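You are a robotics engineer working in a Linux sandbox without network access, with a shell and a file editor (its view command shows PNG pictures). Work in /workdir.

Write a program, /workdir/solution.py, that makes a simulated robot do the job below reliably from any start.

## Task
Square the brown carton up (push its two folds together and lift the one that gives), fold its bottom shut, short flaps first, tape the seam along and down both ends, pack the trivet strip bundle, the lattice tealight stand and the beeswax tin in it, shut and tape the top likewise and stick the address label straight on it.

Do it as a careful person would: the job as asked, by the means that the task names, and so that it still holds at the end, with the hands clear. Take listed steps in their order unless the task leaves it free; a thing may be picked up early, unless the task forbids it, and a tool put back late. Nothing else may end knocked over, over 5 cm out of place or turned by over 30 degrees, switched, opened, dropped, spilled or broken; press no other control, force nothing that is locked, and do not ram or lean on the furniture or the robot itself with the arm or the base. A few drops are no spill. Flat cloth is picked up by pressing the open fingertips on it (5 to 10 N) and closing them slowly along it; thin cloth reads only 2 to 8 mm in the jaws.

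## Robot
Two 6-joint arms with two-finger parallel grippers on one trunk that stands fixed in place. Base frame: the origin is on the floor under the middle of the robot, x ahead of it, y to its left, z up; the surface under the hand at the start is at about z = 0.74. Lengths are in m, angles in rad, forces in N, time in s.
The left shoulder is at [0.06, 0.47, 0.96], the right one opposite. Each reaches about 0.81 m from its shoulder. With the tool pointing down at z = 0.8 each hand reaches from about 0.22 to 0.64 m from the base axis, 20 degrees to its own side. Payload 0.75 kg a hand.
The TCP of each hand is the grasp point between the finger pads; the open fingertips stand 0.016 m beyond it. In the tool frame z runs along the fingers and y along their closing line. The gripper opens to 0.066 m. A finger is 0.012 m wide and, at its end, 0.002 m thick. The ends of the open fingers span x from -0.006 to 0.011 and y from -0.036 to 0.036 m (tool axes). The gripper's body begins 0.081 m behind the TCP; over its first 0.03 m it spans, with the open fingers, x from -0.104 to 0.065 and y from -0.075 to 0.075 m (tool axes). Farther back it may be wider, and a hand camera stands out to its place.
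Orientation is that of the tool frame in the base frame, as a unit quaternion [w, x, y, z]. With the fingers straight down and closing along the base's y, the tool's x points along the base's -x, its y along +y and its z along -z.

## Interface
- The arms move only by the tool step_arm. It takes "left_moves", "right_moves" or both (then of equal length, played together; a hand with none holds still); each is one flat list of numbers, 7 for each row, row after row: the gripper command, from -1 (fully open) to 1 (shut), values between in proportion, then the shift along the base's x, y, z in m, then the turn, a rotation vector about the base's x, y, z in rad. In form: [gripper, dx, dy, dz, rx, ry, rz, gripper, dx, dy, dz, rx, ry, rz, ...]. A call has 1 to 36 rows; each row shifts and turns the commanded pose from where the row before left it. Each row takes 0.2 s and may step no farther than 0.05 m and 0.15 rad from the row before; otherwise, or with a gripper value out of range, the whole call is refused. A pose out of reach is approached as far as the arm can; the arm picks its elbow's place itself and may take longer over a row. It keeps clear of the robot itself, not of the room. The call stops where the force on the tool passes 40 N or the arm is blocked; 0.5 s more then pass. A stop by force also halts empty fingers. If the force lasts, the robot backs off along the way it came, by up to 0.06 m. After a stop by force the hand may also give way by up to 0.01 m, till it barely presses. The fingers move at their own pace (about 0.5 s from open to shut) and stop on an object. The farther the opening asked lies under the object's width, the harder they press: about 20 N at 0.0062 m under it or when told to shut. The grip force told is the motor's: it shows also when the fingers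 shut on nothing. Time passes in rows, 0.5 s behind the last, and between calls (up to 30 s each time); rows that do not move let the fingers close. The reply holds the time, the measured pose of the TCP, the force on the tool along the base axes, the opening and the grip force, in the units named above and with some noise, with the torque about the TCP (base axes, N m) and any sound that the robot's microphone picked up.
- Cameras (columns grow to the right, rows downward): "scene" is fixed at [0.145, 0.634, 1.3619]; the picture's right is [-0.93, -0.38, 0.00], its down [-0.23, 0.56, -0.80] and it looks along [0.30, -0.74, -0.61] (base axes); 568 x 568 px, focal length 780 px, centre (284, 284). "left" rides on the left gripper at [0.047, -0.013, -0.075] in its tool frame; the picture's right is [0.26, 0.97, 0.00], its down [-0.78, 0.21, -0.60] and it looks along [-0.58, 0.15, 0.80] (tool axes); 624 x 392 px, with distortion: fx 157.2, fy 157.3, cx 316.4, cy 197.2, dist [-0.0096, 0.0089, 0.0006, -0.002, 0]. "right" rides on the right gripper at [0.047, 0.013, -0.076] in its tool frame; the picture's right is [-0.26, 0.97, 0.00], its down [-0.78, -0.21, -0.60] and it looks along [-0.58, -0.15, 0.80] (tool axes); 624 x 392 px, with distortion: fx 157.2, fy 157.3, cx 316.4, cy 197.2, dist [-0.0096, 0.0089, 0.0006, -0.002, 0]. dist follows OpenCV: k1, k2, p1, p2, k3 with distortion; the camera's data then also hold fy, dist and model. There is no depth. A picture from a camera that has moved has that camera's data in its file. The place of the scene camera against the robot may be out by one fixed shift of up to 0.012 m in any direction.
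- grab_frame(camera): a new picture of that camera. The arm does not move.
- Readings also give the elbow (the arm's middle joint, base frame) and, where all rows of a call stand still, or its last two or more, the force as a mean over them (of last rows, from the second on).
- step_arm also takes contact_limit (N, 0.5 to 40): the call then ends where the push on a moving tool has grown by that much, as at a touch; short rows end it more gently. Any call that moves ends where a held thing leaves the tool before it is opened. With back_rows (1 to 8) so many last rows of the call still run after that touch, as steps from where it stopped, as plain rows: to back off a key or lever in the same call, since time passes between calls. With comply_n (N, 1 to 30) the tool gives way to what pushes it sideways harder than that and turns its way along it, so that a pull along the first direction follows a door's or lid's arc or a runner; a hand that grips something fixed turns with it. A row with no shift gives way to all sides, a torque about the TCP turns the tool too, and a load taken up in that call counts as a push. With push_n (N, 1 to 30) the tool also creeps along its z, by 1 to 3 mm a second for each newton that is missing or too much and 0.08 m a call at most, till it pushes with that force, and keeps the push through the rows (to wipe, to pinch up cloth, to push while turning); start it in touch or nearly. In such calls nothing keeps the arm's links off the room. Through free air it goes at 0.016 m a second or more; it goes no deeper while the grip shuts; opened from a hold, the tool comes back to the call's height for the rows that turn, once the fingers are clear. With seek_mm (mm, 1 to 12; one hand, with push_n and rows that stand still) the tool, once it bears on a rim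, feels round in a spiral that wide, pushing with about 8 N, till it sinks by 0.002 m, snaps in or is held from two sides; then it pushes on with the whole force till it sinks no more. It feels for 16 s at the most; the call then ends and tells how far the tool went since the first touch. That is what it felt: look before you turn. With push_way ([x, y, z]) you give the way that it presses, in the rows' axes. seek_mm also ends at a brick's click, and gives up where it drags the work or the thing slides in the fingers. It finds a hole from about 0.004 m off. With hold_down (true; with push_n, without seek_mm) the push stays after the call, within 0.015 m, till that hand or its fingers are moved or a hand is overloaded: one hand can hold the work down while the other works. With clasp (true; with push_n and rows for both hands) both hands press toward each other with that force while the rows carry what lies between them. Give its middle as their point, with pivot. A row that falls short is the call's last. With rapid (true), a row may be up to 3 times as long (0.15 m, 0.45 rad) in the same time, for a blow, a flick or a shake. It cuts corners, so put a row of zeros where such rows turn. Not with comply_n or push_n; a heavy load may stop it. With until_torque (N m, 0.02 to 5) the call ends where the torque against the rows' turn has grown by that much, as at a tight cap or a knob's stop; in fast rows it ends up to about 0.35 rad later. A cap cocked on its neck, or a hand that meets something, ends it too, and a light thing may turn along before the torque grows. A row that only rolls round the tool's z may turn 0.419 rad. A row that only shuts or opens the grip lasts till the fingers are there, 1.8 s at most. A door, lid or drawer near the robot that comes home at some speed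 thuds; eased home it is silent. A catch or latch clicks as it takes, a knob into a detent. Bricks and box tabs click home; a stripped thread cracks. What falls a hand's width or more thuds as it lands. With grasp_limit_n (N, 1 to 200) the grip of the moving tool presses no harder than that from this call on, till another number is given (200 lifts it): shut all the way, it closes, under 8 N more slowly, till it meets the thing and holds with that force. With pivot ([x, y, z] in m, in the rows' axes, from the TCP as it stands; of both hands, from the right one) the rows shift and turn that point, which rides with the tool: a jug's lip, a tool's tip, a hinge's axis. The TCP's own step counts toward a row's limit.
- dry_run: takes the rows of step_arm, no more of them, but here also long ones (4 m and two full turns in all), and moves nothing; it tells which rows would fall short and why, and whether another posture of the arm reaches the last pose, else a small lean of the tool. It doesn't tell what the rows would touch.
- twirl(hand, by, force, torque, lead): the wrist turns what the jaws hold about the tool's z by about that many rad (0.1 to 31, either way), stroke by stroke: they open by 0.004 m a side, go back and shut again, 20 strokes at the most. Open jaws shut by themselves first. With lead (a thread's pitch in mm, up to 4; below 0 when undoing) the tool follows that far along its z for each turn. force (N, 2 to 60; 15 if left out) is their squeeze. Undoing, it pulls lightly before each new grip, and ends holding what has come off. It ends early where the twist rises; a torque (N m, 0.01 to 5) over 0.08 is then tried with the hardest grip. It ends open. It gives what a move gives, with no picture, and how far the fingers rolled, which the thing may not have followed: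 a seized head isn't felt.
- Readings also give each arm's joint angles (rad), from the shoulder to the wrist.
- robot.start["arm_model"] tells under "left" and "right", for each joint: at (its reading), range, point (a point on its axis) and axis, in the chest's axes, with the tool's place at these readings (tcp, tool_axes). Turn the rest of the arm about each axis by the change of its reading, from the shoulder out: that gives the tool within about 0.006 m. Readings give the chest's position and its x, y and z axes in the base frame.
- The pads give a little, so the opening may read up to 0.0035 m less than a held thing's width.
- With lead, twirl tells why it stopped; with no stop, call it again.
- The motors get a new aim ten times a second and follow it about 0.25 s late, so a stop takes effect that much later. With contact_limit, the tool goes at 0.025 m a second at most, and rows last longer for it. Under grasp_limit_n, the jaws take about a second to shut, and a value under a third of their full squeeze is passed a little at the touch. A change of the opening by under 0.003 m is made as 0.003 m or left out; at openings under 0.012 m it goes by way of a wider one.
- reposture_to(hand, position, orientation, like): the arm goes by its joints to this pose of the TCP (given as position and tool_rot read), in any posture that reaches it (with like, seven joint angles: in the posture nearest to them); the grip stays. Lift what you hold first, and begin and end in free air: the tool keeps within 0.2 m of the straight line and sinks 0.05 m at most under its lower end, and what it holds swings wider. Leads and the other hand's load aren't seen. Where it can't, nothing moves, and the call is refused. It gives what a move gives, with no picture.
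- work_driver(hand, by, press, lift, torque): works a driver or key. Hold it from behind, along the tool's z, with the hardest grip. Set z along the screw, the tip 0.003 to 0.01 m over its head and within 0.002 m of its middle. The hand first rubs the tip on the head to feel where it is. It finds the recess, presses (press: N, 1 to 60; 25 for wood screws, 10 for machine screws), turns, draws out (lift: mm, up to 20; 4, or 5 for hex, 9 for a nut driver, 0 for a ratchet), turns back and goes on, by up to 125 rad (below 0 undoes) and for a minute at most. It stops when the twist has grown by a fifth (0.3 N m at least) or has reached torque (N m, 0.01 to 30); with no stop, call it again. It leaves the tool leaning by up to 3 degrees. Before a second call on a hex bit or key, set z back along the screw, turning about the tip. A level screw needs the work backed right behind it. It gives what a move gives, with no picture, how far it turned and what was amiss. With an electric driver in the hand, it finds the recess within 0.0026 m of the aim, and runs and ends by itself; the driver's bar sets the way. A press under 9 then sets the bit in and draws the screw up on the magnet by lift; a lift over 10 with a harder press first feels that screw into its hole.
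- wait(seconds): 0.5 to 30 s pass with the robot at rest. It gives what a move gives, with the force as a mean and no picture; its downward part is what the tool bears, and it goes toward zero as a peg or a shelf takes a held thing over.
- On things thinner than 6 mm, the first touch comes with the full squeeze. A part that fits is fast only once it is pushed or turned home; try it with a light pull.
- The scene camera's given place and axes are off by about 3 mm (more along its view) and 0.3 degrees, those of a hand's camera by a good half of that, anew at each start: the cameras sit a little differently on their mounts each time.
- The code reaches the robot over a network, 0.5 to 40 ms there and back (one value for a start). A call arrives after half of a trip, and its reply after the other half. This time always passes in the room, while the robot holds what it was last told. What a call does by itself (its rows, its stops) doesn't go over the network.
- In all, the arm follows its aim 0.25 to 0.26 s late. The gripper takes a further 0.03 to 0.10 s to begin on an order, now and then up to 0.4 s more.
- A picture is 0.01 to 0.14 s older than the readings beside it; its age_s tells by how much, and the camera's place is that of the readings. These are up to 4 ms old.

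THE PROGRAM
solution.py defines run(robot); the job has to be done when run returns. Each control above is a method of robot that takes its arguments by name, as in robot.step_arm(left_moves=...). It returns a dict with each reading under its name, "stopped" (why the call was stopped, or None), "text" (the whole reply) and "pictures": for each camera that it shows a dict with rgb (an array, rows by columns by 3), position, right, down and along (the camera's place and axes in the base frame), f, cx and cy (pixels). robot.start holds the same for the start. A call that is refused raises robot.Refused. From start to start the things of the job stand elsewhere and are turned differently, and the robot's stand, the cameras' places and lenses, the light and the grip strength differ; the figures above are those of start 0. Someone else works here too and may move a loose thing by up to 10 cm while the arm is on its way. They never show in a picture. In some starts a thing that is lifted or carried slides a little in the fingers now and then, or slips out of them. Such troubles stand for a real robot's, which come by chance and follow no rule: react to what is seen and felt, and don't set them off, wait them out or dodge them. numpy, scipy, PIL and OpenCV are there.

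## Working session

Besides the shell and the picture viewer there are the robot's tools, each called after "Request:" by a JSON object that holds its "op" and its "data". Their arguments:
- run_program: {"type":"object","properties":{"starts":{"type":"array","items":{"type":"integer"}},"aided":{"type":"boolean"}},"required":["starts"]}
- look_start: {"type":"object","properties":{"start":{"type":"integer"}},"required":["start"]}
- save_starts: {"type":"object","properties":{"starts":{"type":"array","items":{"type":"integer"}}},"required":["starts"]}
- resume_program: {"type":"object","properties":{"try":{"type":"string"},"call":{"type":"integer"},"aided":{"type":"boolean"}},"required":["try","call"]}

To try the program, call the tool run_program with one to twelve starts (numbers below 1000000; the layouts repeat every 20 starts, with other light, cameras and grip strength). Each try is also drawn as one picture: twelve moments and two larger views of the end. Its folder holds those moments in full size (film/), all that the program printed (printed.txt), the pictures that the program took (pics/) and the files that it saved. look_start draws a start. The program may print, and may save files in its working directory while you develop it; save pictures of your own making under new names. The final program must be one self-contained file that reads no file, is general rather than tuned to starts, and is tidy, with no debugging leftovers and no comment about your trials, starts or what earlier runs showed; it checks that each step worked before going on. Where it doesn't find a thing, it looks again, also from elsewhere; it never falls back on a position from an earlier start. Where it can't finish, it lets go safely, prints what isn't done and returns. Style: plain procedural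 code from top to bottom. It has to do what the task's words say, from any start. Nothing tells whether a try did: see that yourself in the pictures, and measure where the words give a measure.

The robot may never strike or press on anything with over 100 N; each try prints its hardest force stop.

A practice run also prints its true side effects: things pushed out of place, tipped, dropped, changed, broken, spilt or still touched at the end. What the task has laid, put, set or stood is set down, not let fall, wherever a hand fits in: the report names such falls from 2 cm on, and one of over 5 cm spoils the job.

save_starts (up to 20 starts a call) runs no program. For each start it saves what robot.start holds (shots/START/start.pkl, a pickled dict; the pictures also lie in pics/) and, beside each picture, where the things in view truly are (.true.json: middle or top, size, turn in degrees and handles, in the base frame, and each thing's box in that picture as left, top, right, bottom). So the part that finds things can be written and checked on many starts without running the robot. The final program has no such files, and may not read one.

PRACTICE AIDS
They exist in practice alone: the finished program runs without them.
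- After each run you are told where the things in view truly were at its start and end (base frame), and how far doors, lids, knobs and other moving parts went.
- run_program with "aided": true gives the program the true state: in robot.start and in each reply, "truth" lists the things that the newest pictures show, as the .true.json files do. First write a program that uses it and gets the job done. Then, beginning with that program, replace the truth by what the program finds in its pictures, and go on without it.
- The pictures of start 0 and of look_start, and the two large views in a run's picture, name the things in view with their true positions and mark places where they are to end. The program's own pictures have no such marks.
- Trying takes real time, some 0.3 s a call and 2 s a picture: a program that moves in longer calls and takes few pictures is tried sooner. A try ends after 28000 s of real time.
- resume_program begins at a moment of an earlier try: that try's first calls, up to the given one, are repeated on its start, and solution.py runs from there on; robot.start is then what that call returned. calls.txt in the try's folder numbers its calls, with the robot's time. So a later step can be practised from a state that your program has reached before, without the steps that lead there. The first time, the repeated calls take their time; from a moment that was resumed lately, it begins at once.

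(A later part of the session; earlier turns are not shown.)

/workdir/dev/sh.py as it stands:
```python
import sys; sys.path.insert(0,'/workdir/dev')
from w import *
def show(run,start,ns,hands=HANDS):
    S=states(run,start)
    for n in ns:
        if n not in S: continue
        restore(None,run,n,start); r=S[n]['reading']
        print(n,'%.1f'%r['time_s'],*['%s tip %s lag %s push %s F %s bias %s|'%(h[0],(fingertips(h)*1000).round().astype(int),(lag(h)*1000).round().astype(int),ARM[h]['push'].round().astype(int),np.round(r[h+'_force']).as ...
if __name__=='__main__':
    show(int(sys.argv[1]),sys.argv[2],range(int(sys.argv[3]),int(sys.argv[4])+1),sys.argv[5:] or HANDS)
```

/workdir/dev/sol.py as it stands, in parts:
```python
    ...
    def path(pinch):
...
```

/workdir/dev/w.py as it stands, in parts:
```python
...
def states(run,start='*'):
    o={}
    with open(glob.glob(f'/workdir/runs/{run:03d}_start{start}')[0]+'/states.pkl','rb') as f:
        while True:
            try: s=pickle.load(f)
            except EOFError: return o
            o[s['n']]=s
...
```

```bash
cd /workdir; echo 48; python3 dev/sh.py 91 48 37 47 left; echo 49; python3 dev/sh.py 91 49 391 399 left; echo 50; python3 dev/sh.py 91 50 528 541 right; dev/f 91 50 | grep -A4 "stand from.*LOST"; echo 25;  python3 dev/sh.py 91 25 31 38 left; python3 - <<'E'
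import sys; sys.path.insert(0,'/workdir/dev')
from w import *
for st,a,b,h in ((48,39,47,'left'),(49,392,399,'left'),(50,528,541,'right')):
    S=states(91,st); print(st,[(n,S[n]['reading'][h+'_finger_gap'],S[n]['reading'][h+'_grip_force']) for n in range(a,b)])
    T=S[max(S) if st!=50 else 553]['T']; print([ (k,T[k]['centre'],T[k]['yaw'],T[k]['tilt']) for k in T if k[:4] in('triv','latt','bees')])
E
```

```text
48
37 89.1 l tip [422   0 815] lag [-2 -4 -2] push [0 0 0] F [ 0  0 -5] bias [-1 22 -3]|
38 90.1 l tip [421   0 853] lag [-3 -4 -1] push [0 0 0] F [ 2 -1 -5] bias [-1 16  4]|
39 92.6 l tip [416  38 854] lag [-4 -5  0] push [0 0 0] F [-5  6 -1] bias [-1 12 10]|
40 93.5 l tip [417  42 816] lag [-3 -2 -1] push [0 0 0] F [ 0 -2  3] bias [ 2 22  0]|
41 94.3 l tip [419  44 814] lag [ 0  0 -3] push [0 0 0] F [-9  9  0] bias [ 8 30 -8]|
42 95.0 l tip [420  44 814] lag [ 0  0 -3] push [0 0 0] F [ 11 -11  -3] bias [ 8 28 -9]|
43 95.7 l tip [419  46 814] lag [-1  2 -3] push [0 0 0] F [ 4 -6 -3] bias [ 8 21 -7]|
44 97.3 l tip [423  40 769] lag [ 3 -3 14] push [0 0 0] F [ 0 -2 11] bias [ 8 21 -7]|
45 98.6 l tip [420  49 740] lag [  0   5 -14] push [0 0 0] F [-2  3  0] bias [  8  59 -18]|
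46 99.6 l tip [421  47 740] lag [ 1 -2  0] push [0 0 0] F [-12  12  12] bias [  8  59 -18]|
47 102.3 l tip [427  44 929] lag [  7  -5 -15] push [0 0 0] F [-12  12  -2] bias [ 8 54 -9]|
49
391 790.8 l tip [336 182 814] lag [ 1  1 -3] push [0 0 0] F [ 5 -5 -2] bias [-2  4  1]|
392 791.5 l tip [334 181 817] lag [-1  0  0] push [0 0 0] F [ 6 -4 -2] bias [-4 -4  3]|
393 793.0 l tip [333 181 747] lag [-2  0  0] push [0 0 0] F [ 0 -1  2] bias [-4 -4  3]|
394 795.8 l tip [333 182 746] lag [-2  0 -1] push [0 0 0] F [-1  1  1] bias [-4 -3  1]|
395 797.3 l tip [334 181 816] lag [-1 -1 -1] push [0 0 0] F [ 0  0 -4] bias [-4 -3  1]|
396 798.2 l tip [335 181 854] lag [ 0 -1  0] push [0 0 0] F [ 1  0 -5] bias [-4 -5  2]|
397 803.3 l tip [377  92 855] lag [-23  46   1] push [0 0 0] F [ 2 -3  0] bias [-4 -6  2]|
398 804.3 l tip [377  90 859] lag [ 0 -1  3] push [0 0 0] F [ 0 -1 -3] bias [-4 -6  2]|
399 806.0 l tip [379  89 974] lag [ 2 -3 10] push [0 0 0] F [ 1 -2 -4] bias [-4 -6  5]|
50
528 1057.0 r tip [ 275 -212  780] lag [ 0  0 -1] push [0 0 0] F [1 2 2] bias [-1 -2  0]|
529 1059.6 r tip [ 274 -212  964] lag [-1 -1 -1] push [0 0 0] F [ 0 -1 -4] bias [-1 -2  0]|
530 1062.3 r tip [ 328 -498 1027] lag [ 0  2 -1] push [0 0 0] F [6 0 3] bias [-1 -2 -1]|
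531 1070.1 r tip [ 370 -110  975] lag [ 0  2 -3] push [0 0 0] F [-7 -8 -3] bias [-4 -2 -2]|
532 1070.1 r tip [ 370 -110  975] lag [ 0  2 -3] push [0 0 0] F [-7 -8 -3] bias [-5 -6 -1]|
533 1073.2 r tip [ 392 -522 1030] lag [-3  3 -1] push [0 0 0] F [6 0 3] bias [-5 -6 -1]|
534 1077.9 r tip [ 401 -288 1026] lag [0 1 1] push [0 0 0] F [-8 -5 -4] bias [-7 -1 -9]|
535 1077.9 r tip [ 401 -288 1026] lag [0 1 1] push [0 0 0] F [-8 -5 -4] bias [-7 -1 -5]|
536 1080.2 r tip [ 306 -536 1035] lag [-2  2  0] push [0 0 0] F [ 6 -1  3] bias [-7 -1 -5]|
537 1085.3 r tip [ 360 -330  966] lag [ 3 -2  0] push [0 0 0] F [ 5 -1  2] bias [-10   2  -9]|
538 1085.3 r tip [ 360 -330  966] lag [ 3 -2  0] push [0 0 0] F [ 5 -1  2] bias [-6 -1 -6]|
539 1087.2 r tip [ 498 -372 1136] lag [ 1 -2 -4] push [0 0 0] F [-6  1 -3] bias [-6 -1 -6]|
540 1088.6 r tip [ 486 -329 1139] lag [ 1 -1 -2] push [0 0 0] F [-3  0 -3] bias [-4 -4 -9]|
541 1096.3 r tip [ 486 -328 1140] lag [ 2 -1  0] push [0 0 0] F [-3  0 -1] bias [-3 -4 -8]|
 put right stand from [0.259 0.023 0.779] to [0.277 -0.205 0.798] LOST
MARK search_for:stand call 553 t 1126.8
 found stand [0.329 -0.013 0 ] 0
 put right stand from [0.328 -0.011 0.779] to [0.283 -0.203 0.797] ok
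MARK carry:stand -> True call 572 t 1160.8
25
31 78.0 l tip [414 154 821] lag [-1  5  0] push [0 0 0] F [1 0 4] bias [ 8  8 11]|
32 78.0 l tip [414 154 821] lag [-1  5  0] push [0 0 0] F [1 0 4] bias [ 8 18  2]|
33 78.9 l tip [413 150 822] lag [-1  2  1] push [0 0 0] F [ 2 -1  0] bias [ 8 18  2]|
34 79.6 l tip [414 146 822] lag [ 1 -2  1] push [0 0 0] F [-6  3  2] bias [ 4 22 -4]|
35 81.3 l tip [409 143 775] lag [-4 -5 23] push [0 0 0] F [-3  3  2] bias [ 4 22 -4]|
36 82.2 l tip [410 140 778] lag [ 2 -3  4] push [0 0 0] F [-4  2  2] bias [ 4 22 -4]|
37 84.7 l tip [416 139 969] lag [ 7 -4 -1] push [0 0 0] F [-1  0 -4] bias [ 4 22 -4]|
38 86.8 l tip [ 290   71 1132] lag [ 8 -2 -1] push [0 0 0] F [ 1 -1 -4] bias [ 4 12  6]|
48 [(39, 0.0419, 9.8), (40, 0.0421, 10.5), (41, 0.0419, 10.2), (42, 0.0419, 9.7), (43, 0.0419, 9.2), (44, 0.0426, 11.7), (45, 0.0347, 9.7), (46, 0.0505, 0.1)]
[('trivet strip bundle', [0.415, 0.038, 0.785], 46.0, 32), ('lattice tealight stand', [0.494, -0.18, 0.76], 123.0, 0), ('beeswax tin', [0.302, 0.051, 0.75], -141.0, 0)]
49 [(392, 0.0655, 0.0), (393, 0.0655, 0.1), (394, 0.042, 10.5), (395, 0.042, 10.8), (396, 0.042, 10.8), (397, 0.0301, 0.1), (398, 0.0522, 0.1)]
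[('trivet strip bundle', [0.379, 0.072, 0.761], 134.0, 90), ('lattice tealight stand', [0.504, 0.022, 0.76], 0.0, 0), ('beeswax tin', [0.32, 0.062, 0.75], -178.0, 0)]
50 [(528, 0.0624, 0.1), (529, 0.0624, 0.1), (530, 0.0624, 0.0), (531, 0.0659, 0.0), (532, 0.0659, 0.0), (533, 0.0659, 0.1), (534, 0.0659, 0.0), (535, 0.0659, 0.0), (536, 0.0659, 0.1), (537, 0.0659, 0.0), (538, 0.0659, 0.0), (539, 0.0659, 0.1), (540, 0.0659, 0.0)]
[('trivet strip bundle', [0.341, -0.196, 0.757], -92.0, 0), ('lattice tealight stand', [0.331, -0.012, 0.76], 92.0, 0), ('beeswax tin', [0.284, -0.131, 0.757], 45.0, 0)]
```

```bash
cd /workdir; ls; ls dev dev/src; wc -l dev/src/*.py dev/sol.py; cat solution.py
```

```text
dev
pics
runs
shots
solution.py
start0
dev:
__pycache__
box.py
build
cal.py
cal2.py
cal3.py
cal4.py
cal5.py
crop.py
d1.py
dall.py
ddeck.py
dmap.py
dry
dry.py
dsum
ed.py
f
fr2.py
fric.py
greg.py
kin.py
layouts.pkl
lib0.py
lib1.py
lib2.py
lk.py
looks.py
looks2.py
maps.py
mont.py
ov.py
p
plot.py
pnp.py
pp
reg.py
s
sh.py
sol.py
src
sreg.py
st.py
stack.py
sv.py
top.py
truth.py
vis.py
w.py

dev/src:
a_geometry.py
b_arm.py
c_vision.py
d_find.py
e_carry.py
f_carton.py
g_flaps.py
h_tape.py
i_pack.py
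j_label.py
z_run.py
    83 dev/src/a_geometry.py
   345 dev/src/b_arm.py
   404 dev/src/c_vision.py
   204 dev/src/d_find.py
   283 dev/src/e_carry.py
   232 dev/src/f_carton.py
   168 dev/src/g_flaps.py
   204 dev/src/h_tape.py
   109 dev/src/i_pack.py
   109 dev/src/j_label.py
   114 dev/src/z_run.py
  2255 dev/sol.py
  4510 total
import sys; sys.path.insert(0,'/workdir/dev')
from w import *
run=guard(sol.run)
```

```bash
cd /workdir; cat dev/src/a_geometry.py dev/src/b_arm.py
```

```text
"""Erects a carton, tapes its bottom, packs three goods, tapes its top and labels it.

The program first calibrates both arms and all cameras on the flat carton. From then on it
fits a model of the carton to the edges in its pictures before and after every step.
Lengths are in m, forces in N, joint angles in rad and all other angles in degrees.
"""
import contextlib
import functools
import itertools

import cv2
import numpy as np
from scipy.ndimage import maximum_filter1d
from scipy.spatial.transform import Rotation

X, Y, Z = np.eye(3)
NIL = np.zeros(3)
TABLE = 0.74


# ---------------------------------------------------------------- geometry

def vec(*values):
    return np.array(values, float)


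def unit(v):
    return v / np.linalg.norm(v)


def level(v):
    return v * vec(1, 1, 0)


def cos(angle):
    return np.cos(np.radians(angle))


def sin(angle):
    return np.sin(np.radians(angle))


def wrap(angle, period=360):
    return (angle + period / 2) % period - period / 2


def heading(v):
    return np.degrees(np.arctan2(v[1], v[0]))


def compass(angle):
    return vec(cos(angle), sin(angle), 0)


def rotation(vector):
    return cv2.Rodrigues(np.asarray(vector, float))[0]


def about(axis, angle):
    return rotation(np.radians(angle) * axis)


def turn_between(a, b):
    """The rotation vector, in rad, that takes the axes a to the axes b."""
    return Rotation.from_matrix(b @ a.T).as_rotvec()


def frame(z, x):
    """Axes with the given z whose x lies as near to the given x as it can."""
    z = unit(z)
    y = unit(np.cross(z, x))
    return np.column_stack([np.cross(y, z), y, z])


def blend(a, b, t):
    """The pose that lies the share t of the way from pose a to pose b."""
    return a[0] + t * (b[0] - a[0]), rotation(t * turn_between(a[1], b[1])) @ a[1]


def shares(n):
    return np.linspace(0, 1, max(int(np.ceil(n)), 1) + 1)[1:]


# ---------------------------------------------------------------- arm model

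HANDS = ("left", "right")
SIDE = {"left": 1, "right": -1}
OTHER = {"left": "right", "right": "left"}
SHOULDER = {"left": vec(0.06, 0.47, 0.96), "right": vec(0.06, -0.47, 0.96)}
JOINT_SIGN = {"left": vec(-1, 1, 1, -1, 1, -1), "right": vec(1, 1, 1, 1, 1, 1)}
LINKS = ((Z, NIL), (Y, vec(0.0595, 0, 0.3)), (Y, 0.2 * Z), (Z, 0.1 * Z), (Y, 0.1 * Z), (Z, 0.1 * Z))
LOWEST = vec(-3.0, -1.78, 0.07, -2.98, -1.78, -2.95)
HIGHEST = vec(3.0, 1.19, 3.07, 2.98, 2.15, 2.95)
STIFFNESS = vec(80, 160, 160, 50, 80, 20)
FRICTION = vec(0.004, 0.0115, 0.009, 0.003, 0.002, 0.005)
SAG = vec(0, -0.0175, -0.009, 0, 0, 0)
HOME = {"left": vec(-0.7, -0.1, 1.75), "right": vec(-0.1, -0.2, 1.85)}
OPEN = 0.066
TIP = 0.016


def chain(hand, q):
    """The tool's pose at the joint angles q, and a point and the axis of each joint."""
    p, R = SHOULDER[hand], np.eye(3)
    points, axes = [], []
    for angle, (axis, link) in zip(q, LINKS):
        points.append(p)
        axes.append(R @ axis)
        R = R @ rotation(angle * axis)
        p = p + R @ link
    return p, R, np.array(points), np.array(axes)


def forward(hand, q):
    return chain(hand, q)[:2]


def jacobian(hand, q):
    p, _, points, axes = chain(hand, q)
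    return np.cross(axes, p - points).T


def postures(hand, p, R):
    """The joint angles that reach a pose, one set for each way of bending the wrist."""
    wrist = p - 0.2 * R[:, 2] - SHOULDER[hand]
    upper, offset = np.hypot(0.0595, 0.3), np.arctan2(0.0595, 0.3)
    bend = (wrist @ wrist - upper ** 2 - 0.09) / (0.6 * upper)
    if abs(bend) > 0.95:
        return []
    bend = np.arccos(bend)
    q1 = np.arctan2(wrist[1], wrist[0])
    q2 = np.arccos(unit(wrist)[2]) - np.arctan2(0.3 * np.sin(bend), upper + 0.3 * np.cos(bend))
    M = (rotation(q1 * Z) @ rotation((q2 + bend) * Y)).T @ R
    return [vec(q1, q2 - offset, bend + offset, np.arctan2(s * M[1, 2], s * M[0, 2]),
                s * np.arccos(np.clip(M[2, 2], -1, 1)), np.arctan2(s * M[2, 1], -s * M[2, 0]))
            for s in (1, -1)]


def inverse(hand, p, R, near):
    """The joint angles for a pose that carry on from the posture near, or None."""
    found = [q for q in postures(hand, p, R) if q[4] * near[4] >= 0]
    return near + wrap(found[0] - near, 2 * np.pi) if found else None


def drawn_to_reach(hand, p, R):
    """A pose, brought nearer to the shoulder if the arm is too short for it."""
    wrist = p - 0.2 * R[:, 2] - SHOULDER[hand]
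    return p - max(np.linalg.norm(wrist) - 0.597, 0) * unit(wrist), R


def leeway(hand, poses, q):
    """How far the joints stay from their limits along the poses, from the posture q on."""
    least = np.inf
    for p, R, *_ in poses:
        q = inverse(hand, p, R, q)
        if q is None:
            return -np.inf
        least = min(least, *(q - LOWEST), *(HIGHEST - q), abs(q[4]) - 0.1)
    return least


def best_posture(hand, poses):
    """The posture at the first pose that serves best for all of them, with its merit."""
    rated = [(min(leeway(hand, poses, q), 0.3) + 0.02 * np.sign(q[4]), q)
             for q in postures(hand, *poses[0][:2])]
    return max(rated, key=lambda r: r[0], default=(-np.inf, None))


def tip_at(point, R):
    """The pose that puts the ends of the fingers at a point."""
    return point - TIP * R[:, 2], R


def touching(point, inward, side, lean):
    """The pose that sets the open fingertips on a face, with the camera toward one side.

    A positive lean takes the wrist toward that side too.
    """
    R = frame(cos(lean) * inward - sin(lean) * side, side)
    return point - R @ vec(np.clip(0.0025 + 0.001 * lean, -0.006, 0.011), 0, TIP), R


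# ---------------------------------------------------------------- moving
# An aim is (position, axes, opening, push); what is left out or None stays as it is, except
# that the push goes back to zero. Aims are true poses: the joints' zero errors, sag and
# friction are made up for, and a push is made by commanding the soft joints past the aim.

LINK = {}
ARM = {}
GUN = {}


def call(name, **arguments):
    try:
        reply = getattr(LINK["robot"], name)(**arguments)
    except LINK["robot"].Refused as refusal:
        raise RuntimeError(f"the robot refused a call ({refusal})") from refusal
    if "left_position" in reply:
        LINK["reading"] = reply
    return reply


def read_pose(hand):
    w, x, y, z = LINK["reading"][hand + "_tool_rot"]
    return vec(*LINK["reading"][hand + "_position"]), Rotation.from_quat([x, y, z, w]).as_matrix()


def read_joints(hand):
    q = np.delete(LINK["reading"][hand + "_joint angles"], 2) * JOINT_SIGN[hand]
    J = jacobian(hand, q)
    error = read_pose(hand)[0] - forward(hand, q)[0]
    return q + J.T @ np.linalg.solve(J @ J.T + 1e-3 * np.eye(3), error)


def joints(hand):
    return read_joints(hand) + BELIEF["x"][ZERO[hand]]


def pose(hand):
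    return forward(hand, joints(hand))


def fingertips(hand):
    p, R = pose(hand)
    return p + TIP * R[:, 2]


def lag(hand):
    """How far the hand is from its aim."""
    return pose(hand)[0] - ARM[hand]["p"]


def opening(hand):
    return LINK["reading"][hand + "_finger_gap"]


def allowed(hand, q):
    zero = BELIEF["x"][ZERO[hand]]
    return np.clip(q, LOWEST + zero, HIGHEST + zero)


def adopt(hand):
    """Takes the place where the hand has come to rest as its aim."""
    p, R = pose(hand)
    ARM[hand].update(p=p, R=R, q=joints(hand), push=NIL, way=np.zeros(6), sent=read_pose(hand))


def send(commands, **options):
    """Plays lists of commanded (position, axes, opening), cut into rows that are allowed."""
    rows = {hand: [] for hand in commands}
    for step in zip(*commands.values()):
        ends = [(ARM[hand]["sent"], end) for hand, end in zip(commands, step)]
        count = max(max(np.linalg.norm(b[0] - a[0]) / 0.049,
                        np.linalg.norm(turn_between(a[1], b[1])) / 0.148) for a, b in ends)
        count = len(shares(count))
        for hand, (a, b) in zip(commands, ends):
            row = [1 - 2 * b[2] / OPEN, *(b[0] - a[0]) / count, *turn_between(a[1], b[1]) / count]
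            rows[hand] += [row] * count
            ARM[hand]["sent"] = b[:2]
    for first in range(0, len(rows[hand]), 36):
        moves = {h + "_moves": np.ravel(r[first:first + 36]).tolist() for h, r in rows.items()}
        reply = call("step_arm", **moves, **options)
        if reply["stopped"] or "out of reach" in reply["text"] or "would meet" in reply["text"]:
            for hand in commands:
                adopt(hand)
            raise RuntimeError(f"a move was cut short ({reply['stopped'] or 'no room'})")
    return reply


def off_deck(p, R, gap):
    """A pose, shifted ahead if the robot would refuse it for meeting its own deck."""
    points = hand_points(gap) @ R.T + p - DECK[0] - DECK[2] - vec(0.007, 0, 0.004)
    return p - points[points[:, 2] < 0, 0].min(initial=0) * X, R, gap


def command(hand):
    """The pose to command so that the hand truly gets to its aim and pushes as wanted."""
    arm = ARM[hand]
    stretch = np.linalg.norm(level(chain(hand, arm["q"])[2][2:].mean(0) - SHOULDER[hand]))
    lost = (SAG + FRICTION * arm["way"]) * vec(1, stretch / 0.36, 1, 1, 1, 1)
    bent = jacobian(hand, arm["q"]).T @ arm["push"] / STIFFNESS
    q = arm["q"] - BELIEF["x"][ZERO[hand]] + arm["bias"] + lost + bent
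    return off_deck(*forward(hand, np.clip(q, LOWEST - 0.025, HIGHEST + 0.025)), arm["gap"])


def follow(paths, free=True, **options):
    """Plays lists of (joint angles, opening, push). In free air the arms' sag is learnt."""
    count = max(map(len, paths.values()))
    before = {hand: joints(hand) for hand in paths}
    commands = {hand: [] for hand in paths}
    for hand, path in paths.items():
        arm = ARM[hand]
        for q, gap, push in path + path[-1:] * (count - len(path)):
            arm.update(way=np.clip(arm["way"] + (q - arm["q"]) / 0.002, -1, 1), q=q, gap=gap, push=push)
            commands[hand].append(command(hand))
        arm["p"], arm["R"] = forward(hand, q)
    reply = send(commands, **options)
    for hand in paths:
        arm, q = ARM[hand], joints(hand)
        if free and not arm["push"].any():
            moved = np.abs(q - before[hand]) > 0.004
            arm["bias"] = arm["bias"] + 0.5 * np.clip(arm["q"] - q, -0.02, 0.02) * moved
    return reply


def complete(hand, aim):
    arm = ARM[hand]
    given = itertools.zip_longest(aim, (arm["p"], arm["R"], arm["gap"], NIL))
    return tuple(usual if value is None else value for value, usual in given)


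def play(paths, **options):
    """Moves the hands through lists of aims, one row for each; one just out of reach is approached."""
    steps = {hand: [] for hand in paths}
    for hand, aims in paths.items():
        q = ARM[hand]["q"]
        for p, R, gap, push in (complete(hand, aim) for aim in aims):
            near = drawn_to_reach(hand, p, R)
            q = inverse(hand, *near, q)
            if q is None or np.abs(allowed(hand, q) - q).max() > 0.15 or np.linalg.norm(near[0] - p) > 0.03:
                raise RuntimeError(f"the {hand} hand cannot reach {p.round(2)}")
            steps[hand].append((allowed(hand, q), gap, push))
    return follow(steps, **options)


def go(aims, step=0.03, still=0, **options):
    """Moves the hands in straight lines, by at most step a row, then rests for some rows."""
    ends = {hand: (complete(hand, (None, None, None, ARM[hand]["push"])), complete(hand, aim))
            for hand, aim in aims.items()}
    count = max(max(np.linalg.norm(b[0] - a[0]) / step, np.linalg.norm(b[3] - a[3]) / 5,
                    np.linalg.norm(turn_between(a[1], b[1])) / 0.12) for a, b in ends.values())
    times = [*shares(count)] + [1] * still
    return play({hand: [(*blend(a, b, t), b[2], a[3] + t * (b[3] - a[3])) for t in times]
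                 for hand, (a, b) in ends.items()}, **options)


def shift(offsets, **options):
    return go({hand: (ARM[hand]["p"] + offset,) for hand, offset in offsets.items()}, **options)


def both(aim, *arguments, **named):
    return {hand: aim(hand, *arguments, **named) for hand in HANDS}


def settle(*hands, within=0.001, weights=1):
    """Takes out what is left of the hands' errors in free air."""
    for _ in range(3):
        commands = {}
        for hand in hands:
            arm = ARM[hand]
            error = (arm["p"] - pose(hand)[0]) * weights
            if np.abs(error).max() > within:
                J = jacobian(hand, arm["q"])[:, :3]
                change = np.r_[J.T @ np.linalg.solve(J @ J.T + 1e-3 * np.eye(3), error), NIL]
                change *= np.abs(change) > 0.001
                way = np.where(change, np.sign(change), arm["way"])
                arm.update(bias=arm["bias"] + change - 0.15 * FRICTION * (way - arm["way"]), way=way)
                commands[hand] = [command(hand)]
        if not commands:
            return
        send(commands)


def softness(hand, way):
    """How far the hand gives along a way, in m/N."""
    return np.sum((way @ jacobian(hand, ARM[hand]["q"])) ** 2 / STIFFNESS)


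def reposture(hand, q):
    """Sends a hand in free air to a posture close by, which also renews its commanded pose."""
    arm = ARM[hand]
    arm.update(q=q, push=NIL, way=np.zeros(6))
    arm["p"], arm["R"] = forward(hand, q)
    arm["sent"] = p, R = command(hand)[:2]
    call("reposture_to", hand=hand, position=p.tolist(),
         orientation=np.roll(Rotation.from_matrix(R).as_quat(), 1).tolist(),
         like=np.insert(q * JOINT_SIGN[hand], 2, 0).tolist())


def swing(goals, gaps=None, pace=0.14):
    """Moves the arms by their joints through lists of postures."""
    paths = {}
    for hand, stops in goals.items():
        gap = (gaps or {}).get(hand, ARM[hand]["gap"])
        paths[hand] = [(a + t * (b - a), gap, NIL) for a, b in zip([ARM[hand]["q"]] + stops, stops)
                       for t in shares(np.abs((b - a) * vec(1.5, 1.5, 1.5, 1, 1, 1)).max() / pace)]
    follow(paths)


def at_home(hand, q):
    return np.r_[HOME[hand], q[3:]]


def travel(goals, gaps=None, pace=0.14):
    """Takes the arms to new postures by way of their high places, where the wrists turn."""
    stops = {hand: [at_home(hand, ARM[hand]["q"])] for hand in goals}
    for hand, q in goals.items():
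        if q[4] * ARM[hand]["q"][4] < 0:
            straight = at_home(hand, (q + ARM[hand]["q"]) / 2)
            straight[4] = -0.2 * np.sign(q[4])
            swing({hand: stops[hand] + [straight]}, pace=pace)
            reposture(hand, straight * vec(1, 1, 1, 1, -1, 1))
            stops[hand] = []
    swing({hand: stops[hand] + [at_home(hand, q), q] for hand, q in goals.items()}, gaps, pace)


def reach(plans, **options):
    """Travels to the first aim of each hand's plan, in a posture that suits the whole plan."""
    goals = {}
    for hand, aims in plans.items():
        merit, q = best_posture(hand, [drawn_to_reach(hand, *aim[:2]) for aim in aims])
        if merit < -0.12:
            raise RuntimeError(f"the {hand} hand cannot work at {aims[0][0].round(2)}")
        goals[hand] = allowed(hand, q)
    travel(goals, {hand: complete(hand, aims[0])[2] for hand, aims in plans.items()}, **options)


def go_home(*hands):
    swing({hand: [at_home(hand, ARM[hand]["q"])] for hand in hands})


def stand_back(hand):
    """Swings a hand aside, to leave the middle of the table to the other one."""
    home = at_home(hand, ARM[hand]["q"])
    if abs(ARM[hand]["q"][0]) > 0.05:
        swing({hand: [home, np.r_[0, home[1:]]]})
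```

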